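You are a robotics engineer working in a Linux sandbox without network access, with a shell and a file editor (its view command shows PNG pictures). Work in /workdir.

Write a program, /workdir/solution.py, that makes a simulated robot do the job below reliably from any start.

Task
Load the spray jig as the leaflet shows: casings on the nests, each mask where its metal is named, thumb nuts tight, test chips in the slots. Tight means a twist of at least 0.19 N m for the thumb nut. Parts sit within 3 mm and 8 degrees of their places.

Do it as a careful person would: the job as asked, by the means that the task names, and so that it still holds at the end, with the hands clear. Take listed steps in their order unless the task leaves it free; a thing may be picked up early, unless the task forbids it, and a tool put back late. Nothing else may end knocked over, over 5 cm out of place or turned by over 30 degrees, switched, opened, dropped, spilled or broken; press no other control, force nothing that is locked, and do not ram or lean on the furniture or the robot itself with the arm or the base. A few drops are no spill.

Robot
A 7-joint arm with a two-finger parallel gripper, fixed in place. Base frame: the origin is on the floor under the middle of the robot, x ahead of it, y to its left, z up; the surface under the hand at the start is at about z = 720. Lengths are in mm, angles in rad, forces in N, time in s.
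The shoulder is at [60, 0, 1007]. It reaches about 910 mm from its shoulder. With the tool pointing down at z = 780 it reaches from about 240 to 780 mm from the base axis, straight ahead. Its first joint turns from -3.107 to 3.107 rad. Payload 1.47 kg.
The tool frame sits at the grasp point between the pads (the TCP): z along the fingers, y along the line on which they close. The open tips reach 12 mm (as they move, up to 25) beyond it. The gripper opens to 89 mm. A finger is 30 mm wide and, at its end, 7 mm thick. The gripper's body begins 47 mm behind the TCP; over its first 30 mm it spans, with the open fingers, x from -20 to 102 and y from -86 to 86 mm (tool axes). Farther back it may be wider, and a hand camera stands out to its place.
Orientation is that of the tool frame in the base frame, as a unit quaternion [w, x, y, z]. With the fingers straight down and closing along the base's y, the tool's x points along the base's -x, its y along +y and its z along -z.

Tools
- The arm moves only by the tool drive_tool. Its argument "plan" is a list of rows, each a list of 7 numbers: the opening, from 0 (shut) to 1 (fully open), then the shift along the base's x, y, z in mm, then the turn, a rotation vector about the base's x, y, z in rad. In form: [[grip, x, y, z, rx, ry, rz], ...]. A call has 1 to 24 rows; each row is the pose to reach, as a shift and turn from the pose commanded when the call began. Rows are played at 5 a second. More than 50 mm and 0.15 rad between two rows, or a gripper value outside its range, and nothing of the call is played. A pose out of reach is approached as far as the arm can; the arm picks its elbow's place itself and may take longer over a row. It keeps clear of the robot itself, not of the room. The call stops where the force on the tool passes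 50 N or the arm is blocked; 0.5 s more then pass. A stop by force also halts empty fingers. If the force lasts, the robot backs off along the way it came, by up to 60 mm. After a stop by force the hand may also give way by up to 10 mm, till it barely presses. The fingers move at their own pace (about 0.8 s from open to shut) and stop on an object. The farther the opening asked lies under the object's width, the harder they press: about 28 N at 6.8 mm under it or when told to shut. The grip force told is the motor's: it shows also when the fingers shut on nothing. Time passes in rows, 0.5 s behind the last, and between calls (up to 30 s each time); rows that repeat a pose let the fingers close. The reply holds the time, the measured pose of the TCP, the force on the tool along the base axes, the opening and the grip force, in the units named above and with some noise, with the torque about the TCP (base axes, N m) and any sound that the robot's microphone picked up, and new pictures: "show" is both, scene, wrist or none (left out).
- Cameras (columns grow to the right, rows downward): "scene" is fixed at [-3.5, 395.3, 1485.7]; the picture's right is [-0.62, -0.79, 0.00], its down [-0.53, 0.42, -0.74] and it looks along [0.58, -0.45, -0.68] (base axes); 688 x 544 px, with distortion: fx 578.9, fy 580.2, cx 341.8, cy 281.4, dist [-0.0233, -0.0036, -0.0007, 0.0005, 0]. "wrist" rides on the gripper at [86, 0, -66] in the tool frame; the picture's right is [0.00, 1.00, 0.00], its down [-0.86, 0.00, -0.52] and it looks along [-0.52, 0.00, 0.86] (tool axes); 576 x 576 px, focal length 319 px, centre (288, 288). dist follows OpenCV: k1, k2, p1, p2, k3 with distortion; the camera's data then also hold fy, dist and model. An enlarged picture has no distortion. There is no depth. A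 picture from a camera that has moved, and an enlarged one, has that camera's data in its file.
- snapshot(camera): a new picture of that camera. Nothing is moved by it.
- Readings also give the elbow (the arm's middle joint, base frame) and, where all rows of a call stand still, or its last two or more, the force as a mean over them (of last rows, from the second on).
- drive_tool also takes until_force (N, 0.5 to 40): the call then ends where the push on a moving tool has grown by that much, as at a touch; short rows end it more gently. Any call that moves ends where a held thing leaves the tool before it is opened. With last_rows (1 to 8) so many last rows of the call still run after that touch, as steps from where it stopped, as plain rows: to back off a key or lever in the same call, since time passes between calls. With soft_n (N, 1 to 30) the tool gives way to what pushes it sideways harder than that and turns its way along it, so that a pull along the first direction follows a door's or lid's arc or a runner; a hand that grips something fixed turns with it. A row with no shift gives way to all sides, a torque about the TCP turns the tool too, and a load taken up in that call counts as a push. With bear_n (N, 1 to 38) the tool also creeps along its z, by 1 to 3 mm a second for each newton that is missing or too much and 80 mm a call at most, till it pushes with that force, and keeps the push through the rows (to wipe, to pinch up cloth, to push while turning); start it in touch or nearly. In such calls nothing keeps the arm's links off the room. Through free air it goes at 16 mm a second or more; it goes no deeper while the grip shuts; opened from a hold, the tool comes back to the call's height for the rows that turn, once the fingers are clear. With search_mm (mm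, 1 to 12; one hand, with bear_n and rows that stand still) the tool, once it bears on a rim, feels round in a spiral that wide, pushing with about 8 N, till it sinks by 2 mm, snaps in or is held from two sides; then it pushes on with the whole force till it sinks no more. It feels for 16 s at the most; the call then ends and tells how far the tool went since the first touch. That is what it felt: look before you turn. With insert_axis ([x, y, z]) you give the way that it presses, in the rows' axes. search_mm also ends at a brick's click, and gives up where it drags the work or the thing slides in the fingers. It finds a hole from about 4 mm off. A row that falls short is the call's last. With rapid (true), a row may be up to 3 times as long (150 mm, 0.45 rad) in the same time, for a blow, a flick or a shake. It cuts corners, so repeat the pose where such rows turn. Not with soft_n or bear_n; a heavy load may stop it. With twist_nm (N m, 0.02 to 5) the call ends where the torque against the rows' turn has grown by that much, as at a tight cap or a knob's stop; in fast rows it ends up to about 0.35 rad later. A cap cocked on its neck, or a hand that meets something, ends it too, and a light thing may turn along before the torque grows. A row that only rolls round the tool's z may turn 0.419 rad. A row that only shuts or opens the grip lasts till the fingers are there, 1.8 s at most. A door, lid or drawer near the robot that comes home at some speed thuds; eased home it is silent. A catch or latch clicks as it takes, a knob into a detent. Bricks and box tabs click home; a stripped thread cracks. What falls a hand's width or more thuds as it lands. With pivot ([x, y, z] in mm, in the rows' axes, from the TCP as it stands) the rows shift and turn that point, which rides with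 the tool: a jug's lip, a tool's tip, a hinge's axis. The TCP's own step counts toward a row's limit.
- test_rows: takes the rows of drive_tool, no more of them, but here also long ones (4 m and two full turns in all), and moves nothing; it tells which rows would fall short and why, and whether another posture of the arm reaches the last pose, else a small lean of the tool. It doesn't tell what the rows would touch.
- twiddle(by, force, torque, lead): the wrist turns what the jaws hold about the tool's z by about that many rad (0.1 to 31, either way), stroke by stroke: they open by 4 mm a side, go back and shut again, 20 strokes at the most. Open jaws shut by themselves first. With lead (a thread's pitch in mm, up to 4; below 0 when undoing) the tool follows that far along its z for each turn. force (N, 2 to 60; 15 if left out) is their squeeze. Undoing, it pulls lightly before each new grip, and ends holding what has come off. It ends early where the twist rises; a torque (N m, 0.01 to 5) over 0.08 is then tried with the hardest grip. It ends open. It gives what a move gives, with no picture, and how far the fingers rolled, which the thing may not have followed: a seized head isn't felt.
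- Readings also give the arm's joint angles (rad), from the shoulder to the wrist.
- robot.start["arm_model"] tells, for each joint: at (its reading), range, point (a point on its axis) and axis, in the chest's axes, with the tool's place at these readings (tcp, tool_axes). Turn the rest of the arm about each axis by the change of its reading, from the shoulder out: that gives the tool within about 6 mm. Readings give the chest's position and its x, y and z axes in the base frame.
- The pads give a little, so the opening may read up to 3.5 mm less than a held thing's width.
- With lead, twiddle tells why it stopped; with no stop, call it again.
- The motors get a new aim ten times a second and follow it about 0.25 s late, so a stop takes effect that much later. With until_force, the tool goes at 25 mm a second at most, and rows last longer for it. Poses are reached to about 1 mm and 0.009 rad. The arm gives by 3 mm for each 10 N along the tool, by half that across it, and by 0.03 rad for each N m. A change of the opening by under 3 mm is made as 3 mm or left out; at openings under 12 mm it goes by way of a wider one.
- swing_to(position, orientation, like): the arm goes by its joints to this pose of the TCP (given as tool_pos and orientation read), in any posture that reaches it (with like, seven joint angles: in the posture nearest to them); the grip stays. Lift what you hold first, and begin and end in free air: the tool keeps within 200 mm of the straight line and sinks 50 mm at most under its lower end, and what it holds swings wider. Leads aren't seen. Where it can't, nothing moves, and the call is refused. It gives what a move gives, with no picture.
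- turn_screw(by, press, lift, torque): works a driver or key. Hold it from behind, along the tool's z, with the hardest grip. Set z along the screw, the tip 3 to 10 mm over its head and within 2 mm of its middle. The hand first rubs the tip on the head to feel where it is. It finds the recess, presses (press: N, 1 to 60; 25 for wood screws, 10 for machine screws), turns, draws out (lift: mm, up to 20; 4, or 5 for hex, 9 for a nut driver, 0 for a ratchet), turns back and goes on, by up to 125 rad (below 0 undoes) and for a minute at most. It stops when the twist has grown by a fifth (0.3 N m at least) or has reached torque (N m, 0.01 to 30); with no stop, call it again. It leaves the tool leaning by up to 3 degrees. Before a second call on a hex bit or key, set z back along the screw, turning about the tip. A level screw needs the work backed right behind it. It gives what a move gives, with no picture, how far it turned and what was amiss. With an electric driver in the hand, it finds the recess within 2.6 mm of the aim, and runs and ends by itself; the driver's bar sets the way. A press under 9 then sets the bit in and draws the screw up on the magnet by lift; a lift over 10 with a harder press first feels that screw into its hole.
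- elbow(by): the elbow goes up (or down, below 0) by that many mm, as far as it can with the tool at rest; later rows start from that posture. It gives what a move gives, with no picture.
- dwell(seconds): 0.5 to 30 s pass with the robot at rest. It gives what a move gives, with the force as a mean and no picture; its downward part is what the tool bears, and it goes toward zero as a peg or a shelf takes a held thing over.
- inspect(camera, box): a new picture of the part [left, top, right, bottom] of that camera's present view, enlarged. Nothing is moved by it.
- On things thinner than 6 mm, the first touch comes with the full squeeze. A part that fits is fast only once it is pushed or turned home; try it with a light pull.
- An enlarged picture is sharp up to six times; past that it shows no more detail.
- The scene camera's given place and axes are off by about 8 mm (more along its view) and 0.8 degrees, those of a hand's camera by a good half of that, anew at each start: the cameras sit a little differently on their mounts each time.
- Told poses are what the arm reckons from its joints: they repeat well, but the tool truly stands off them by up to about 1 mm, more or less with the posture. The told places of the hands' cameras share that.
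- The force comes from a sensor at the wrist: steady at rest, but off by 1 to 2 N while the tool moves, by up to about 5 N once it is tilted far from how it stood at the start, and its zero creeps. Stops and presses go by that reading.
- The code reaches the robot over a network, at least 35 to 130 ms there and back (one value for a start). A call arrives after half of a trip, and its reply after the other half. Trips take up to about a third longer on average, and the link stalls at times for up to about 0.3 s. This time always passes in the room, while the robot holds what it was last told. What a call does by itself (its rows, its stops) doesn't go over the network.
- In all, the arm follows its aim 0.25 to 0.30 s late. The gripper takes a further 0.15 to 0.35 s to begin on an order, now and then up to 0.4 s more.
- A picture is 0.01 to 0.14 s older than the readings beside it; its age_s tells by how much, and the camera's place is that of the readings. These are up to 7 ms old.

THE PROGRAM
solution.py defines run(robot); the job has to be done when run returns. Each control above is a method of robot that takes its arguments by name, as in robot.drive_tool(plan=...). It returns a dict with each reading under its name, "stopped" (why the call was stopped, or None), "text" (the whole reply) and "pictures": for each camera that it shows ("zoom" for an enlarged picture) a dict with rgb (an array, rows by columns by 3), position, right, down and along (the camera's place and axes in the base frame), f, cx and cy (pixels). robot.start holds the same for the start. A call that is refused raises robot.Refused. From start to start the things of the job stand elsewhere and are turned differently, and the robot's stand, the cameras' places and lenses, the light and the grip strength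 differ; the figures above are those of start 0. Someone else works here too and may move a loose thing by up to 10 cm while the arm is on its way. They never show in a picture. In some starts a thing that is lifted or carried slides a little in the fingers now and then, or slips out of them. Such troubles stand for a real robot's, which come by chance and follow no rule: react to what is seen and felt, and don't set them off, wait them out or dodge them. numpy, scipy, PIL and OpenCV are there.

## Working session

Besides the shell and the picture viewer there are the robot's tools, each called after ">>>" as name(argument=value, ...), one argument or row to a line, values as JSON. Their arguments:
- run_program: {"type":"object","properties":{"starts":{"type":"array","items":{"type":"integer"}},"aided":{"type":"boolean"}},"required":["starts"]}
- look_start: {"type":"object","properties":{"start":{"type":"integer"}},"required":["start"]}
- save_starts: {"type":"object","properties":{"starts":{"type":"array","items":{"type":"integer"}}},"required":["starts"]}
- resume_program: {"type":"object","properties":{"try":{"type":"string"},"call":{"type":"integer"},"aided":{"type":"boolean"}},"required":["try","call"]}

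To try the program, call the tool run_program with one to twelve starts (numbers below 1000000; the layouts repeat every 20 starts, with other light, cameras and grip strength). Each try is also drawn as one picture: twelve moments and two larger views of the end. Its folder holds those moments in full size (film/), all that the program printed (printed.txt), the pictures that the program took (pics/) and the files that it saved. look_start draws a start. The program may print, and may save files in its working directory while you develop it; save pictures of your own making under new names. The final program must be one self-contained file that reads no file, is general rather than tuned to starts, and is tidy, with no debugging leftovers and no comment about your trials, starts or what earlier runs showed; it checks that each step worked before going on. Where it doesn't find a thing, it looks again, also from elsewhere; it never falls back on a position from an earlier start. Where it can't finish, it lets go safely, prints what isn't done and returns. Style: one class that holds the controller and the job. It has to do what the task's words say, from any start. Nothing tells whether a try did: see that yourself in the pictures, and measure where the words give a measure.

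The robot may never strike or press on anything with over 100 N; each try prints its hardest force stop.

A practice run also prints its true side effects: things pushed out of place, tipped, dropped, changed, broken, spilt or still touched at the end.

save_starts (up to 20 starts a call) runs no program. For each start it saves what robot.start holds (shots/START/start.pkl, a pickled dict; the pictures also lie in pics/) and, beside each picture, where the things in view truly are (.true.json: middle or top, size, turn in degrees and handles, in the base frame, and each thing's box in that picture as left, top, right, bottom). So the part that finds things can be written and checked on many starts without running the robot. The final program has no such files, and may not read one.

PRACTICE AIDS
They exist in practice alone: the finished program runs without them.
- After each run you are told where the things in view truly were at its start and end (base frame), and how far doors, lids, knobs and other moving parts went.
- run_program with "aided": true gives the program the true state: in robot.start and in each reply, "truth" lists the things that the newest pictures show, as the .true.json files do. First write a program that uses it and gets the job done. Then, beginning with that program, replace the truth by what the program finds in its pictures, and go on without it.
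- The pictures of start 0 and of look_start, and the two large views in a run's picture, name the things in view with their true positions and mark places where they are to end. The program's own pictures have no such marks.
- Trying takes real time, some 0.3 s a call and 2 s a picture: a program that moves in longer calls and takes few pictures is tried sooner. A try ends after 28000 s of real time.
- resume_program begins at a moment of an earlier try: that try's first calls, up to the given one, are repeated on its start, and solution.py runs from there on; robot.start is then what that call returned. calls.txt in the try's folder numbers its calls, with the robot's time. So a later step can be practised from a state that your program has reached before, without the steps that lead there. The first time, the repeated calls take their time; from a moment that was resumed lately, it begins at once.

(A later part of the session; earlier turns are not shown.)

```bash
cd /workdir && sed -n 1,420p work/vis.py
```

```text
"""Load the spray jig in the leaflet's order: casings, masks, thumb nuts, test chips.

Things are found by matching their outlines in the hand camera's pictures. Poses are
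4 x 4 matrices; lengths are in mm, angles in rad.
"""
from contextlib import suppress
from functools import lru_cache
from itertools import permutations, product
from types import SimpleNamespace

import cv2
import numpy as np
from numpy.linalg import inv, norm
from scipy.spatial.transform import Rotation

X, Y, Z = np.eye(3)


# ---------------------------------------------------------------- geometry

def pose(shift=(0, 0, 0), turn=(0, 0, 0)):
    matrix = np.eye(4)
    matrix[:3, :3] = cv2.Rodrigues(np.array(turn, float))[0]
    matrix[:3, 3] = shift
    return matrix


def frame(origin, y, z):
    """The pose whose z axis lies along z and whose y axis is nearest to y."""
    z = unit(z)
    x = unit(np.cross(y, z))
    matrix = pose(origin)
    matrix[:3, :3] = np.column_stack([x, np.cross(z, x), z])
    return matrix


def unit(vectors):
    return vectors / (norm(vectors, axis=-1, keepdims=True) + 1e-12)


def apply(matrix, points):
    return np.asarray(points, float) @ matrix[:3, :3].T + matrix[:3, 3]


def turn_of(matrix):
    return Rotation.from_matrix(matrix[:3, :3]).as_rotvec()


def nudged(matrix, shift=(0, 0, 0), turn=(0, 0, 0)):
    """The pose shifted, and turned about its own origin, along the outer axes."""
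    result = pose(turn=turn) @ matrix
    result[:3, 3] = matrix[:3, 3] + shift
    return result


def towards(heading):
    return np.array([np.cos(heading), np.sin(heading), 0])


def arc(centre, radius, z, start=0, stop=345, count=24):
    angles = np.radians(np.linspace(start, stop, count))
    return np.column_stack([centre[0] + radius * np.cos(angles),
                            centre[1] + radius * np.sin(angles), np.full(count, z)])


def rectangle(centre, half_x, half_y, z):
    signs = ((1, 1), (-1, 1), (-1, -1), (1, -1))
    return np.array([[centre[0] + i * half_x, centre[1] + j * half_y, z] for i, j in signs], float)


def block(centre, half_x, half_y, bottom, top):
    return np.vstack([rectangle(centre, half_x, half_y, z) for z in (bottom, top)])


def lattice(low, high, spacing):
    """Points that fill the box between two corners."""
    sides = [np.linspace(a, b, int(np.ceil((b - a) / spacing)) + 1) for a, b in zip(low, high)]
    return np.array(list(product(*sides)))


def wrapped(angle):
    return (angle + np.pi) % (2 * np.pi) - np.pi


# ---------------------------------------------------------------- the things

def shape(name, solids, marks=(), shown=0.6, **traits):
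    """Convex solids, and marks: loops on them, each with the side from which it shows. A full
    score needs the share shown of its outline in sight."""
    points = np.vstack(solids)
    return SimpleNamespace(name=name, solids=solids, marks=marks, shown=shown, points=points,
                           body=lattice(points.min(axis=0), points.max(axis=0), 9),
                           radius=norm(points, axis=1).max(), **traits)


def grip(centre, axis, width, wall):
    """The jaws close on centre along the axis; the vector wall spans what the pads can hold."""
    return SimpleNamespace(centre=np.array(centre, float), axis=axis, width=width, length=norm(wall),
                           wall=centre + np.linspace(-0.5, 0.5, 21)[:, None] * wall)


def casing_ring(inset, z):
    return np.vstack([arc((13.5, 0), 4 - inset, z, -60, 60, 7),
                      arc((-8.5, 7), 9 - inset, z, 60, 180, 7),
                      arc((-8.5, -7), 9 - inset, z, 180, 300, 7)])


def mask_shape(metal, colour):
    marks = [(rectangle((0, 0), 51.7, 26.85, 11), Z), (arc((0, 0), 3.6, 11), Z),
             (rectangle((0, 0), 49.5, 24.5, -11), -Z)]
    grips = [grip((x, 0, 2), Y, 54, 17 * Z) for x in (0, -20, 20, -38, 38)]
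    grips += [grip((x, y, 0), Z, 22, 15 * Y) for x in (0, -30, 30) for y in (-19, 19)]
    return shape(metal + " mask", [block((0, 0), 51.7, 26.85, -11, 11)], marks, colour=colour,
                 grips=grips, turns=spins(2), rests=[-Z, X, -X])


def chip_solid(bottom):
    """A chip, from the height bottom up; its edges are bevelled."""
    return np.vstack([block((0, 0), 11.4, 0.9, bottom, 20), block((0, 0), 12, 0.9, bottom + 0.6, 19.4),
                      block((0, 0), 11.4, 1.5, bottom + 0.6, 19.4)])


def tipped(angle, heading):
    """The direction that faces the ground when a thing is tipped so far towards a heading."""
    return np.sin(angle) * towards(heading) - np.cos(angle) * Z


def spins(count):
    return [pose(turn=2 * np.pi * i / count * Z) for i in range(count)]


# colour: logs of the brightness, of red to green and of blue to green, each against the mat's,
# and how far the brightness may stray. turns: those that leave the part looking the same.
# rests: the directions that may face the ground when it is let go; tipped a little, it rights itself.
CASING = shape(
    "casing",
    [np.vstack([casing_ring(*level) for level in ((0, -7.5), (0, 3.35), (1, 6.25), (3.3, 7.5))])],
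    [(casing_ring(inset, -7.5), -Z) for inset in (0, 2.3)], colour=(0.45, 0.25, 0.12, 0.3),
    grips=[grip((-5.5, 1.8 * side, -2), towards(-side * np.pi / 3), 30.1, 10 * Z) for side in (1, -1)]
    + [grip((0.3, -4.8 * side, -2), towards(side * np.pi / 6), 35.5, 7 * Z) for side in (1, -1)]
    + [grip((-8.5, 0, -2), Y, 32, 8 * Z)],
    turns=spins(1), rests=[-Z, tipped(1.54, np.pi), *(tipped(0.5, i * np.pi / 3) for i in (-1, 1, 3))])
MASKS = [mask_shape("copper", (0, 0.67, -0.17, 0.8)), mask_shape("brass", (0.1, 0.35, -0.45, 0.8)),
         mask_shape("steel", (0.1, 0.22, 0.13, 0.8))]
NUT = shape(
    "thumb nut",
    [np.vstack([arc((0, 0), *level) for level in ((8, -8), (12.35, -3), (12.35, 7), (11.9, 8))])],
    [(arc((0, 0), radius, z), np.sign(z) * Z)
     for radius, z in ((3.3, 8), (11.9, 8), (3.3, -8), (7.8, -8), (11.9, -3))],
    colour=(-1.0, 0.24, 0.14, 0.5),
    grips=[grip((0, 0, 2), towards(heading), 26, 10 * Z) for heading in np.arange(12) * np.pi / 12],
    turns=spins(24), rests=[-Z, *arc((0, 0), 1, 0, 0, 315, 8)])
CHIP = shape(
    "test chip", [chip_solid(-20)], colour=(0.3, 0.24, 0.12, 0.5),
    grips=[grip((0, 0, z), X, 24, 15 * Z) for z in (12, -12)],
    turns=[pose(turn=np.pi * axis) for axis in (0 * Z, Z, X, Y)], rests=[Y, -Y])
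CHIP_HEAD = shape("test chip", [chip_solid(-5.5)])
HOLDER = shape("chip holder", [block((0, 0), 50, 12, -9, 9)], [(rectangle((0, 0), 50, 12, 9), Z)],
               colour=(0.4, 0.27, 0.09, 0.35), turns=spins(2))
STAGES = ("casing", "mask", "nut", "chip")

STATIONS = (-85, 0, 85)
SLOTS = (-137.2, 137.2)
LABEL_X = -60.15


def jig_shape():
    """The jig stands on the mat, its origin under the middle stud and its y along the row."""
    solids, marks = [block((-4.8, 0), 62, 149, 0, 10.2)], []
    for y in STATIONS:
        solids.append(block((0, y), 49.2, 24.2, 10.2, 13.1))
        corner = arc((19.55, 6.95), 5.3, 24.5, 60, 180, 7)
        nest = np.vstack([(42, 0, 24.5), corner, corner[::-1] * (1, -1, 1)])
        marks += [nest * (side, 1, 1) + y * Y for side in (1, -1)]
        marks += [rectangle((LABEL_X, y), 6.3, 25.2, 10.2), arc((0, y), 2.25, 39)]
    for y in SLOTS:
        marks += [rectangle((0, y), 18, 8, 25.7), rectangle((0, y), 12.26, 1.63, 25.7)]
    return shape("jig", solids, [(loop, Z) for loop in marks], shown=0.2)


JIG = jig_shape()


def reach_of_tips(opening):
    """How far the finger tips stand beyond the TCP; they swing on links as they open."""
    return np.sqrt(55 ** 2 - (opening / 2 - 9) ** 2) - 30.04


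def finger_sections(opening):
    """A finger's thickness from its tip to the palm, as (z, thickness) in the tool's axes."""
    tip = reach_of_tips(opening)
    return (tip, 7), (tip - 32, 13), (tip - 44, 26), (-47, 55 - opening / 6.4)


def hand_solids(opening):
    """The fingers and the palm, as far as they block the camera's view."""
    finger = np.vstack([rectangle((0, (opening + thick) / 2), 15, thick / 2, z)
                        for z, thick in finger_sections(opening)])
    links = [finger[first:first + 8] * (1, side, 1) for side in (1, -1) for first in (0, 4, 8)]
    return links + [rectangle((0, 0), 32, 40, -47)]


@lru_cache(None)
def hand_points(opening):
    """Points all over the hand, its camera and the wrist, for keeping clear of things."""
    levels, thicknesses = np.array(finger_sections(opening))[::-1].T
    finger = np.vstack([
        lattice((-15, opening / 2, z), (15, opening / 2 + np.interp(z, levels, thicknesses), z), spacing)
        for z, spacing in zip(levels[-1] - (0, 4, 10, 20, 32, 44, 56), (4, 4, 5, 5, 6, 8, 10))])
    body = [lattice((-21, -86, -77), (21, 86, -47), 16), lattice((30, -28, -77), (106, 28, -47), 16)]
    wrist = [arc((0, 0), 48, z, 0, 330, 12) for z in range(-250, -80, 30)]
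    return np.vstack([finger, finger * (1, -1, 1), *body, *wrist])


def resting(kind, down, yaw, spot):
    """The pose of a thing that stands on the spot with its direction down facing the ground."""
    matrix = pose(turn=yaw * Z) @ frame((0, 0, 0), Y if abs(down[1]) < 0.8 else Z, -down).T
    return nudged(matrix, spot - apply(matrix, kind.points)[:, 2].min() * Z)


def yaws(kind, step=0.175):
    """Headings that together show every look of a thing that stands upright."""
    return [0] if kind is NUT else np.arange(0, 2 * np.pi / min(len(kind.turns), 2), step)


def all_ways(kind, spot):
    """Poses of a thing on the spot, lying every which way."""
    downs = [-Z, Z] + [down for z in np.sin(np.arange(-3, 4) * np.pi / 8)
                       for down in arc((0, 0), np.sqrt(1 - z * z), z, 0, 330, 12)[:1 if kind is NUT else None]]
    return [resting(kind, down, yaw, spot) for down in downs for yaw in np.arange(24) * np.pi / 12]


def misfit(kind, actual, wanted):
    """How far apart two poses of a thing are: the distance, and the least turn between them."""
    if kind is NUT:
        turn = np.arccos(np.clip(actual[:3, 2] @ wanted[:3, 2], -1, 1))
    else:
        turn = min(norm(turn_of(inv(wanted @ same) @ actual)) for same in kind.turns)
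    return norm(actual[:3, 3] - wanted[:3, 3]), turn


# ---------------------------------------------------------------- pictures

def make_view(picture, camera):
    rgb = cv2.GaussianBlur(picture["rgb"].astype(np.float32), (0, 0), 0.8)
    red, green, blue = cv2.split(rgb)
    tones = np.dstack([0.3 * red + 0.59 * green + 0.11 * blue, 2.5 * (red - green), 2 * (blue - green)])
    return SimpleNamespace(rgb=rgb, tones=tones, camera=camera, f=picture["f"],
                           centre=np.array([picture["cx"], picture["cy"]]) - 0.5,
                           clear=np.ones(rgb.shape[:2], np.uint8), ground=None)


def pixels(view, points):
    """Where points given in the camera's axes show."""
    return view.f * points[..., :2] / np.maximum(points[..., 2:], 1) + view.centre


def project(view, points):
    return pixels(view, apply(inv(view.camera), points))


def onto_level(view, uv, z):
    """The points at height z that these pixels show."""
    uv = np.atleast_2d(uv)
    rays = np.column_stack([(uv - view.centre) / view.f, np.ones(len(uv))]) @ view.camera[:3, :3].T
    return view.camera[:3, 3] + rays * (z - view.camera[2, 3]) / rays[:, 2:]


def sample(image, uv, border=cv2.BORDER_REPLICATE):
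    return cv2.remap(image, uv.astype(np.float32), None, cv2.INTER_LINEAR, borderMode=border)


def covered(view, solids, margin=0):
    """The pixels that these convex solids (base frame) cover."""
    image = np.zeros(view.clear.shape, np.uint8)
    for solid in solids:
        uv = np.clip(project(view, solid), -4000, 4000).round().astype(np.int32)
        cv2.fillConvexPoly(image, cv2.convexHull(uv), 1)
    return cv2.dilate(image, np.ones((2 * margin + 1,) * 2, np.uint8)) > 0


def without(view, solids):
    """The same view, blind to where these solids show."""
    return SimpleNamespace(**{**vars(view), "clear": view.clear * ~covered(view, solids, 3)})


def in_sight(view, points):
    """Which points (base frame) are neither under nor behind the view's ground, a height map."""
    rays = points + unit(view.camera[:3, 3] - points) * np.arange(3, 50, 4)[:, None, None]
    return (rays[..., 2] > view.ground(rays)).all(axis=0)


def greens(view):
    red, green, blue = cv2.split(view.rgb)
    return (green ** 2 > 1.25 * red * blue) & (green > 1.05 * red + 2) & (green < 1.8 * red) & (green > blue)


def colours(view):
    """Each pixel's colour against the mat's, which takes out the light and the camera's cast."""
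    if not hasattr(view, "colours"):
        logs = np.log(view.rgb + 2)
        mat = greens(view)
        logs -= np.median(logs[mat] if mat.any() else logs[0], axis=0)
        view.colours = np.dstack([logs[..., 1], logs[..., 0] - logs[..., 1], logs[..., 2] - logs[..., 1]])
    return view.colours


def colour_gap(colour, wanted):
    return norm((colour - np.array(wanted[:3], np.float32)) / (wanted[3], 0.11, 0.11), axis=-1)


def colour_of(view, solids):
    inside = covered(view, solids) & (view.clear > 0)
    return np.median(colours(view)[inside], axis=0) if inside.any() else np.zeros(3)


def outline(kind, eye, spacing):
    """Points and tangents along the edges of a thing, seen from eye (in the thing's axes)."""
    gaze = unit(-eye)
    across = unit(np.cross(gaze, (0.31, 0.95, 0.04)))
    basis = np.column_stack([across, np.cross(gaze, across), gaze])
    loops = [loop for loop, side in kind.marks if unit(eye - loop[0]) @ side > 0.3]
    for solid in kind.solids:
        seen = (solid - eye) @ basis
        flat = (1000 * seen[:, :2] / seen[:, 2:]).astype(np.float32)
        loops.append(solid[cv2.convexHull(flat, returnPoints=False)[:, 0]])
    starts = np.vstack(loops)
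    runs = np.vstack([np.roll(loop, -1, axis=0) for loop in loops]) - starts
    lengths = norm(runs @ basis[:, :2], axis=1) + 1e-9
    ends = np.cumsum(lengths)
    steps = np.arange(min(spacing, ends[-1]) / 2, ends[-1], spacing)
    edge = np.searchsorted(ends, steps)
    share = 1 - (ends[edge] - steps) / lengths[edge]
    return starts[edge] + runs[edge] * share[:, None], unit(runs[edge])


def find_edges(view, uv, along, reach):
    """Look across each outline point for the nearest clear edge: offset in pixels, contrast."""
    across = along[:, ::-1] * (-1, 1)
    steps = np.arange(-np.ceil(reach) - 1.5, np.ceil(reach) + 1.6, 0.5)
    grid = uv[:, None] + across[:, None] * steps[:, None]
    profile = sum(sample(view.tones, grid + side * along[:, None]) for side in (-1.5, 0, 1.5)) / 3
    slope = norm(profile[:, 2:] - profile[:, :-2], axis=2)
    left, middle, right, steps = slope[:, :-2], slope[:, 1:-1], slope[:, 2:], steps[2:-2]
    contrast = middle / (profile[:, 2:-2, 0] + 25)
    merit = np.sqrt(contrast) * (middle > left) * (middle >= right) * np.exp(-0.7 * (steps / reach) ** 2)
    best = np.arange(len(uv)), merit.argmax(axis=1)
    bend = np.minimum(left[best] - 2 * middle[best] + right[best], -1e-6)
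    offset = steps[best[1]] + np.clip(0.25 * (left[best] - right[best]) / bend, -0.25, 0.25)
    return offset, contrast[best] * (merit[best] > 0)


def observe(view, kind, placed, reach):
    """Pair the outline of a thing (pose in the camera's axes) with edges up to reach mm away."""
    points, tangents = outline(kind, inv(placed)[:3, 3], np.clip(kind.radius / 18, 1.2, 3))
    seen = apply(placed, points)
    uv = pixels(view, seen)
    along = unit(pixels(view, apply(placed, points + 0.1 * tangents)) - uv)
    pixel = max(np.median(seen[:, 2]), 30) / view.f
    offset, contrast = find_edges(view, uv, along, max(1.5, reach / pixel))
    across = along[:, ::-1] * (-1, 1)
    clear = sample(view.clear, uv[None], cv2.BORDER_CONSTANT)[0] > 0
    if view.ground:
        clear &= in_sight(view, apply(view.camera, seen))
    return SimpleNamespace(points=points, across=across, uv=uv + across * offset[:, None], pixel=pixel,
                           gap=offset * pixel, clear=clear,
                           weight=clear * np.clip(contrast / 0.03 - 0.6, 0, 1))


def adjust(views, kind, placing, spread, reach):
    """Find the values, each about 0 +- spread, with which placing(index, values) lays the
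    outline on the edges in the views. Also gives the share of the outline that is borne out."""
    spread = np.array(spread, float)
    free = np.flatnonzero(spread)
    values = np.zeros(len(spread))
    for span in np.geomspace(reach, 0.6, 6):
        found = [observe(view, kind, placing(i, values), span) for i, view in enumerate(views)]

        def gaps(trial):
            return np.concatenate([
                ((pixels(view, apply(placing(i, trial), seen.points)) - seen.uv) * seen.across).sum(axis=1)
                * seen.pixel for i, (view, seen) in enumerate(zip(views, found))])

        gap = gaps(values)
        slopes = np.column_stack([gaps(values + step) - gap for step in np.diag(spread / 1000)[free]]) * 1000
        trust = np.concatenate([seen.weight / (0.1 + 0.5 * seen.pixel) ** 2 for seen in found])
        change = np.zeros(len(free))
        for _ in range(4):
            weighted = slopes.T * (trust / (1 + ((gap + slopes @ change) / (0.35 * span)) ** 2))
            change = -np.linalg.solve(weighted @ slopes + np.eye(len(free)),
                                      weighted @ gap + values[free] / spread[free])
        values[free] += change * spread[free]
    found = [observe(view, kind, placing(i, values), 0.6) for i, view in enumerate(views)]
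    agreed = sum((seen.weight * np.exp(-(seen.gap / (0.6 + 0.7 * seen.pixel)) ** 4)).sum() for seen in found)
    return values, agreed / sum(max(seen.clear.sum(), kind.shown * len(seen.clear)) for seen in found)


def refine(views, kind, start, spread, reach=2.5, axes=None):
    """The best pose near start, and its score. The spread holds three shifts along and three
    turns about the axes, which are the base's, through the thing, if none are given."""
    inverses = [inv(view.camera) for view in views]
    axes = pose(start[:3, 3]) if axes is None else axes
    within = inv(axes) @ start

    def moved(values):
        return axes @ pose(values[:3], values[3:]) @ within

    values, score = adjust(views, kind, lambda i, values: inverses[i] @ moved(values), spread, reach)
    return moved(values), score


def evidence(views, kind, placed, score):
    """How much speaks for a pose with this score: more, the more edges it accounts for."""
    edges = sum(len(outline(kind, apply(inv(placed), view.camera[:3, 3]), 2)[0]) for view in views)
    return (score - 0.67) * edges


def scan(view, kind, guesses, reach, normal=Z):
    """Slide each of the guessed poses, which lie close together, by up to reach across the
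    view. Gives (score, pose), best first; the poses stay in their planes about the normal."""
```

```bash
cd /workdir && sed -n 420,460p work/vis.py; sed -n 1,400p work/ctl.py
```

```text
    view. Gives (score, pose), best first; the poses stay in their planes about the normal."""
    eye, middle = view.camera[:3, 3], guesses[0][:3, 3]
    gaze = frame(eye, view.camera[:3, 1], middle - eye)
    pixel = min(kind.radius / 17, 3.5)
    focal = norm(middle - eye) / pixel
    slide, body = int(reach / pixel) + 1, int(1.2 * kind.radius / pixel) + 2
    size = 2 * (slide + body) + 1
    fine = int(np.clip(np.ceil(view.f / focal), 1, 6))
    steps = ((np.arange(size * fine) + 0.5) / fine - size / 2) / focal
    rays = np.dstack([*np.meshgrid(steps, steps), np.ones((size * fine,) * 2)])
    uv = pixels(view, 1000 * rays @ (inv(view.camera) @ gaze)[:3, :3].T)
    patch = cv2.resize(sample(view.tones, uv), (size, size), interpolation=cv2.INTER_AREA)
    clear = sample(view.clear, uv[fine // 2::fine, fine // 2::fine], cv2.BORDER_CONSTANT) > 0

    slope = cv2.Sobel(patch, -1, 1, 0) + 1j * cv2.Sobel(patch, -1, 0, 1)
    edge = (slope ** 2).sum(axis=2) / (8 * (patch[..., 0] + 25)) ** 2
    edge /= np.abs(edge) + 0.035 ** 2
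    ways = np.exp(-2j * np.pi * np.arange(12) / 12)[:, None, None]
    merit = np.where(clear, np.clip((edge * ways).real * 1.5 - 0.4, 0, 1), 0.3).astype(np.float32)
    windows = np.lib.stride_tricks.sliding_window_view(merit, (2 * slide + 1,) * 2, axis=(1, 2))

    results, to_gaze = [], inv(gaze)
    for guess in guesses:
        points, tangents = outline(kind, apply(inv(guess), eye), 2 * pixel)
        here, ahead = (seen[:, :2] / seen[:, 2:] * focal for seen in
                       (apply(to_gaze @ guess, points + step * tangents) for step in (0, 0.1)))
        way = np.round(np.arctan2(*(ahead - here).T[::-1]) * 12 / np.pi + 6).astype(int) % 12
        column, row = np.clip(here.round().astype(int) + body, 0, 2 * body).T
        scores = windows[way, row, column].mean(axis=0)
        row, column = np.unravel_index(scores.argmax(), scores.shape)
        ray = apply(to_gaze, guess[:3, 3])
        ray = gaze[:3, :3] @ (ray / ray[2] + np.array([column - slide, row - slide, 0]) / focal)
        place = eye + ray * ((guess[:3, 3] - eye) @ normal) / (ray @ normal)
        results.append((scores.max(), nudged(guess, place - guess[:3, 3])))
    return sorted(results, key=lambda result: -result[0])


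# ---------------------------------------------------------------- the robot at work

FULL_OPENING = 89.0
ROOM_TO_GRIP = 10.0      # how much wider than a part the jaws open
WRIST_BACK = 247.0       # from the TCP to the middle of the wrist
WRIST_REACH = 700.0      # from the shoulder to the wrist, with the arm stretched
WRIST_NEAR = 360.0       # and with the arm folded
MAT_THICKNESS = 8.0
CELL = 2.0               # of the height map
FINAL_TWISTS = (0.34, 0.32, 0.3)     # N m, well over the 0.19 asked for; the lower ones for a weak grip
NUT_WIDTH = 26.0
THREAD_RUN = 6.0         # from where a nut catches down to the mask
MOST_MISHAPS = 25
EASY_PLAN = 6.0          # a plan that costs more gives way to one with a stopover
TURNED_OVER = pose(turn=np.pi * X)
SEARCH_REACH = 70.0      # how far round a spot a part is sought from close by
# Where a part is tried in turn, ahead of and beside the place that the camera gives.
SEARCH_PATTERN = ((0, 0), (1, 0), (-1, 0), (0, 1), (0, -1), (2, 0), (-2, 0), (3, 0), (-3, 0), (0, 0))


def heading_of(tool):
    """The level direction in which the hand's camera stands out."""
    return np.arctan2(tool[..., 0, 1], -tool[..., 1, 1])


def hand_pose(position, heading, lean):
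    """Fingers down, then leaning so that the camera's side rises."""
    out = towards(heading)
    return frame(position, np.cross(out, Z), np.sin(lean) * out - np.cos(lean) * Z)


def wrist_of(tool):
    return tool[..., :3, 3] - WRIST_BACK * tool[..., :3, 2]


def solids_of(thing):
    return [apply(thing.pose, solid) for solid in thing.kind.solids]


def pose_of(seat):
    return seat.base.pose @ seat.offset if seat.base else seat.offset


def make_seat(kind, base, offset, depth=0.0):
    """A place for a part, on the jig or the holder, or (with no base) on the mat. The part is
    guided over the last depth mm of its way down."""
    return SimpleNamespace(kind=kind, base=base, offset=offset, depth=depth, done=False)


def make_goal(seat, turn, cost=0.0):
    return SimpleNamespace(seat=seat, turn=turn, pose=pose_of(seat) @ turn, cost=cost)


def holds_on(kind, placed):
    """Each grip on a part in this pose, with each pose of the tool that can take it."""
    holds = []
    for hold, side in product(kind.grips, (1, -1)):
        across = side * placed[:3, :3] @ hold.axis
        if abs(across[2]) < 0.7:
            plumb = frame(apply(placed, hold.centre), across, across * across[2] - Z)
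            holds += [(hold, plumb @ pose(turn=lean * Y)) for lean in np.arange(-0.64, 1.3, 0.08)]
    return holds


def bites(hold, tool, placed):
    """Shifts of the tool, in its own axes, that put the pads on the part; the best come first."""
    tip = reach_of_tips(hold.width)
    shifts = lattice((-4, 0, -tip - 4), (4, 0, -tip + 12), 1) * (3, 1, 1)
    wall = apply(inv(tool) @ placed, hold.wall) - shifts[:, None]
    bitten = hold.length * ((np.abs(wall[..., 0]) < 15) & (wall[..., 2] < tip)).mean(axis=1)
    costs = 0.25 * np.maximum(10 - bitten, 0) + 0.03 * (hold.length - bitten) + 0.03 * np.abs(shifts[:, 0])
    costs += 0.004 * shifts[:, 2] + 0.1
    return [SimpleNamespace(shift=shifts[i], cost=costs[i]) for i in np.argsort(costs) if bitten[i] > 2.5]


def clear_bites(options, width, tool, height, gap):
    """Those of the bites with which the hand, shut or opened, stays so far over the height map."""
    if not options:
        return []
    points = apply(tool, np.vstack([hand_points(width), hand_points(width + ROOM_TO_GRIP)]))
    shifts = np.array([bite.shift for bite in options]) @ tool[:3, :3].T
    points = points[points[:, 2] < height(points).max() + 45] + shifts[:, None]
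    room = (points[..., 2] - height(points)).min(axis=1, initial=99)
    return [bite for bite, over in zip(options, room) if over > gap]


class JigLoader:
    """Finds the jig and the parts, and moves the parts onto it one by one.

    A step that goes wrong raises RuntimeError; the job then takes stock and tries again.
    """

    def __init__(self, robot):
        self.robot = robot
        self.reading = robot.start
        self.aim = self.tool
        self.opening = FULL_OPENING
        self.shoulder = np.array(robot.start["chest position"]) + 60 * X
        self.mount = inv(self.tool) @ self.told_camera(robot.start["pictures"]["wrist"])
        self.level = 720.0 + MAT_THICKNESS
        self.mat = None
        self.jig = self.holder = None
        self.seats, self.holder_seats, self.parts = [], [], []
        self.bare = []
        self.held = None
        self.astray = None
        self.mishaps = 0
        self.random = np.random.default_rng(0)

    # ------------------------------------------------------------ the job

    def run(self):
        try:
            self.find_mat()
            self.find_jig()
            self.take_stock()
            self.work()
        except Exception as trouble:
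            print("Giving up:", trouble)
        self.finish()

    def work(self):
        """Fill the seats stage by stage; check the jig after each stage and after each mishap."""
        checked = STAGES[0]
        while True:
            try:
                if self.astray:
                    self.recover()
                stage = next((stage for stage in STAGES if self.open_seats(stage)), "done")
                stray = next((part for part in self.parts
                              if not part.seat and self.over_jig(part.pose, part.kind.radius / 2)), None)
                if stray:
                    # A mask that has landed on the jig may have shifted casings, so it is laid aside.
                    self.transfer(stray, [] if stage == "mask" else self.open_seats(stage))
                elif stage != checked:
                    self.check_jig()
                    checked = stage
                elif stage == "done":
                    return
                else:
                    self.do_step(self.open_seats(stage))
            except (RuntimeError, self.robot.Refused) as trouble:
                print("Trying again:", trouble)
                self.mishaps += 1
                if self.mishaps > MOST_MISHAPS:
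                    raise
                self.astray, checked = self.astray or SimpleNamespace(kind=None), None

    def open_seats(self, stage):
        return [seat for seat in self.seats if seat.kind.name.endswith(stage) and not seat.done]

    def do_step(self, seats):
        for seat in seats:
            if self.part_on(seat):
                self.screw_down(self.part_on(seat))
                return
        loose = [part for part in self.parts
                 if any(seat.kind is part.kind for seat in seats) and not self.is_loaded(part)]
        if not loose:
            raise RuntimeError(f"no {seats[0].kind.name} is in sight")
        part = min(loose, key=lambda part: norm(part.pose[:2, 3] - self.jig.pose[:2, 3])
                   + self.random.uniform(0, 5 * self.mishaps))
        self.transfer(part, seats)

    def transfer(self, part, seats):
        """Put a part on one of the seats that suits it, or else down beside the jig."""
        plan = self.plan(part, [seat for seat in seats if seat.kind is part.kind and not self.part_on(seat)])
        self.pick(part, plan)
        self.put(plan.goal.seat, plan.goal.turn)

    def is_loaded(self, part):
        return part.seat is not None and part.seat.base is self.jig

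    def over_jig(self, placed, margin=0):
        at = apply(inv(self.jig.pose), placed[:3, 3])
        return np.all((at > JIG.points.min(axis=0) - margin)[:2] & (at < JIG.points.max(axis=0) + margin)[:2])

    def part_on(self, seat):
        return next((part for part in self.parts if part.seat is seat), None)

    def check_jig(self):
        """See from above that every part on the jig that is not covered still sits in its place."""
        view = self.look_at(self.jig.pose[:3, 3], 250, lean=0.45)
        self.follow(self.jig, view)
        for part in filter(self.is_loaded, self.parts):
            points = apply(part.pose, part.kind.points)
            hidden = np.mean(self.height_map(2, but=part)(points) > points[:, 2].max())
            if hidden < 0.25 and not self.sits(part, view):
                self.lose(part, f"a {part.kind.name} is off its place")

    def lose(self, part, reason):
        """Forget a part, note where to look for it, and break off the present step."""
        if part.seat:
            part.seat.done = False
        self.parts = [other for other in self.parts if other is not part]
        self.astray = part
        raise RuntimeError(reason)

    def recover(self):
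        self.free_hand()
        lost, self.astray = self.astray, None
        if not (lost.kind and self.search_near(lost.kind, lost.pose[:3, 3])):
            self.take_stock()

    def free_hand(self):
        """Set down whatever is held, and get the open hand up and clear."""
        if self.held:
            self.set_aside()
        self.jaws(min(max(self.opening, self.reading["opening"] + 6), FULL_OPENING))
        self.move(nudged(self.aim, max(0, self.level + 95 - self.aim[2, 3]) * Z), 20)

    def finish(self):
        try:
            self.free_hand()
            if self.jig:
                self.travel(self.viewpoint(self.jig.pose[:3, 3], 330))
        except (RuntimeError, self.robot.Refused) as trouble:
            print("The hand could not be cleared:", trouble)
        missing = [seat.kind.name for seat in self.seats if not seat.done]
        if missing or not self.seats:
            print("Not done:", ", ".join(missing) or "anything")
        else:
            print("The jig is loaded.")

    # ------------------------------------------------------------ moving

    @property
    def tool(self):
        w, x, y, z = self.reading["orientation"]
        return pose(self.reading["tool_pos"], Rotation.from_quat([x, y, z, w]).as_rotvec())

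    def drive(self, poses, **options):
        """Play the poses as rows. Tells whether the tool got to the last of them."""
        for first in range(0, len(poses), 20):
            batch = poses[first:first + 20]
            rows = [[self.opening / FULL_OPENING, *(goal - self.aim)[:3, 3].tolist(),
                     *turn_of(goal @ inv(self.aim)).tolist()] for goal in batch]
            self.reading = self.robot.drive_tool(plan=rows, **options)
            miss, twist = (self.tool - batch[-1])[:3, 3], turn_of(self.tool @ inv(batch[-1]))
            arrived = not self.reading["stopped"] and norm(miss) < 5 and norm(twist) < 0.05
            steered = arrived and "bear_n" not in options
            self.aim = nudged(batch[-1], 0.25 * miss, 0.25 * twist) if steered else self.tool
            self.check_held()
            if not arrived:
                return False
        return True

    def check_held(self):
        if self.held and self.reading["opening"] < self.held.width - 5.5:
            part, inside, self.held = self.held.part, self.held.inside, None
            part.pose = self.tool @ inside
            self.lose(part, f"the {part.kind.name} slipped out of the fingers")

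    def blend(self, start, goal):
        """The poses on the way to goal, by share; the wrist turns the way it has room for."""
        swing = wrapped(self.bearing(goal) - self.bearing(start))
        spin = wrapped(heading_of(goal) - heading_of(start))
        roll = self.reading["joint angles"][6] + wrapped(
            self.bearing(start) - self.bearing(self.aim) - heading_of(start) + heading_of(self.aim))
        if abs(spin) > 0.3:
            spin = min((spin + extra for extra in (0, 2 * np.pi, -2 * np.pi)),
                       key=lambda spin: abs(roll + swing - spin))
        tilt = turn_of(pose(turn=-spin * Z) @ goal @ inv(start))
        shift = (goal - start)[:3, 3]

        def at(share):
            return nudged(nudged(start, share * shift, share * tilt), turn=share * spin * Z)

        return at, abs(spin) + norm(tilt)

    def bearing(self, tool):
        out = wrist_of(tool) - self.shoulder
        return np.arctan2(out[..., 1], out[..., 0])

    def stretch(self, tool):
        return norm(wrist_of(tool) - self.shoulder, axis=-1)

    def rows_to(self, goal, step):
        at, turn = self.blend(self.aim, goal)
        count = int(max(norm((goal - self.aim)[:3, 3]) / step, turn / 0.135)) + 1
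        return [at((row + 1) / count) for row in range(count)]

    def move(self, goal, step=40):
        for _ in range(2):
            if self.drive(self.rows_to(goal, step) + [goal]):
                return
            if self.reading["stopped"]:
                break
        raise RuntimeError(self.reading["stopped"] or "the arm fell short of a pose")

    def square_up(self):
        """If the arm has wound itself up, lift the hand high and swing into the plain posture."""
        first, _, upper_arm, _, forearm, wrist, _ = self.reading["joint angles"]
        if abs(first) < 2 and abs(upper_arm) < 0.6 and abs(forearm) < 2 and wrist > 0:
            return
        self.drive(self.rows_to(nudged(self.aim, max(0, self.level + 230 - self.aim[2, 3]) * Z), 30))
        goal = self.viewpoint(self.mat.mean(axis=0), 330)
        bearing = float(self.bearing(goal))
        x, y, z, w = Rotation.from_matrix(goal[:3, :3]).as_quat().tolist()
        with suppress(self.robot.Refused):
            self.reading = self.robot.swing_to(position=goal[:3, 3].tolist(), orientation=[w, x, y, z],
                                               like=[bearing, 0.2, 0, 1.7, 0, 1.3, bearing])
            self.aim = self.tool

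    def feel_to(self, goal, step=2.0, force=4):
        """Move slowly till something is touched. Tells how far from the goal the tool ended."""
        self.drive(self.rows_to(goal, step), until_force=force)
        return norm((self.tool - goal)[:3, 3])

    def jaws(self, opening):
        self.opening = float(opening)
        self.drive([self.aim] * 2)

    def strain(self, tools):
        """How awkward tool poses are for the arm; infinite where it cannot take them."""
        stretch, out = self.stretch(tools), (wrist_of(tools) - self.shoulder) * (1, 1, 0)
        spread = norm(out, axis=-1)
        tilt = np.arccos(np.clip(-tools[..., 2, 2], -1, 1))
        roll = np.abs(wrapped(heading_of(tools) - self.bearing(tools)))
        cost = tilt * (1 + tilt) + 4 * np.abs(tools[..., 2, 1]) + 0.15 * roll ** 2
        cost += (np.maximum(stretch - WRIST_REACH + 15, 0) + np.maximum(WRIST_NEAR - spread, 0)) / 50
        # Fingers in line with the forearm may flip the wrist, and a low camera sees badly.
        cost += 15 * np.maximum((tools[..., :3, 2] * unit(out)).sum(axis=-1) - 0.4, 0)
        cost += 8 * np.maximum(-tools[..., 2, 0] - 0.4, 0)
        possible = (stretch < WRIST_REACH) & (spread > WRIST_NEAR - 80) & (roll < 2.6) & (tilt < 1.3)
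        return np.where(possible, cost, np.inf)

    def things(self):
        return [thing for thing in (self.jig, self.holder, *self.parts) if thing]

    def part_solids(self):
        return [solid for part in self.parts for solid in solids_of(part)]

    def height_map(self, margin, but=None):
        """A function that gives the top of whatever stands within margin of points. A margin
        below 0 shrinks things instead."""
        corner = self.mat.min(axis=0)[:2] - 300
        top = np.full(((self.mat.max(axis=0)[:2] + 300 - corner) / CELL).astype(int)[::-1],
                      self.level - MAT_THICKNESS, np.float32)
        bodies = [apply(thing.pose, body) for thing in self.things() if thing is not but
                  for body in thing.kind.solids + [loop for loop, _ in thing.kind.marks]]
        for body in [self.mat * (1, 1, 0) + self.level * Z] + sorted(bodies, key=lambda body: body[:, 2].max()):
            cells = ((body[:, :2] - corner) / CELL).round().astype(np.int32)
            cv2.fillConvexPoly(top, cv2.convexHull(cells), max(float(body[:, 2].max()), self.level))
        # The leaflet leans away behind the mat.
        behind = corner[0] + CELL * np.arange(top.shape[1]) - self.mat[:, 0].max() - 15
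        top = np.maximum(top, self.level + np.minimum(2.5 * behind, 160).astype(np.float32))
        disc = cv2.getStructuringElement(cv2.MORPH_ELLIPSE, (2 * round(abs(margin) / CELL) + 1,) * 2)
        top = cv2.dilate(top, disc) if margin > 0 else cv2.erode(top, disc)

        def height(points):
            cells = np.clip(((points[..., :2] - corner) / CELL + 0.5).astype(int), 0, np.array(top.shape[::-1]) - 1)
            return top[cells[..., 1], cells[..., 0]]

        return height

    def lowest(self, tool, cloud, height):
        """The least height of the TCP at which the cloud, given in the tool's axes, is clear."""
        points = apply(tool, cloud)
        return tool[2, 3] + (height(points) - points[:, 2]).max()

    def travel(self, goal):
        """Take the empty hand to a pose, well over everything on the way."""
        self.square_up()
        rows = self.rows_to(goal, 40)
        height, cloud = self.height_map(12), hand_points(self.opening)
        safe = max(self.lowest(row, cloud, height) for row in [self.aim] + rows) + 25
        for end in (self.aim, goal):
            if end[2, 3] < safe - 1:
                self.move(nudged(end, (safe - end[2, 3]) * Z))
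        self.move(goal)

    def carry(self, goal):
        """Take the held part to just over the goal: low, and round things rather than over them."""
        height = self.height_map(6, but=self.held.part)
        load = apply(self.held.inside, self.held.part.kind.body)
        cloud = np.vstack([hand_points(self.held.width), load])
        start = self.aim
        at, _ = self.blend(start, goal)

        def leg(first, last):
            count = int(max(norm((last - first)[:2, 3]) / 9, 10 * norm(turn_of(last @ inv(first))))) + 2
            way, _ = self.blend(first, last)
            tools = [way(share) for share in np.linspace(0, 1, count)]
            z = max(self.lowest(tool, cloud, height) for tool in tools) + 10
            stretch = self.stretch(np.array([nudged(tool, (z - tool[2, 3]) * Z) for tool in tools]))
            awkward = np.maximum(stretch - WRIST_REACH - 3, WRIST_NEAR - stretch).clip(0).max()
            drop = z + apply(last, cloud)[:, 2].min() - last[2, 3] - self.level
            clutter = np.mean([height(apply(tool, load)) > self.level + 5 for tool in tools])
            cost = (norm((last - first)[:2, 3]) + 15) * (1 + (drop / 15) ** 2 + 30 * clutter)
            return SimpleNamespace(end=last, z=z, cost=cost + 1e4 * awkward)

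        def detours(middle, share):
            return [nudged(at(share), (middle - at(share))[:3, 3] + offset)
                    for radius in (55, 90, 130, 170) for offset in arc((0, 0), radius, 0, 0, 315, 8)]

        routes = [[leg(start, goal)]]
        exits = sorted((leg(start, via) for via in detours(start, 0.1)), key=lambda way: way.cost)[:6]
```

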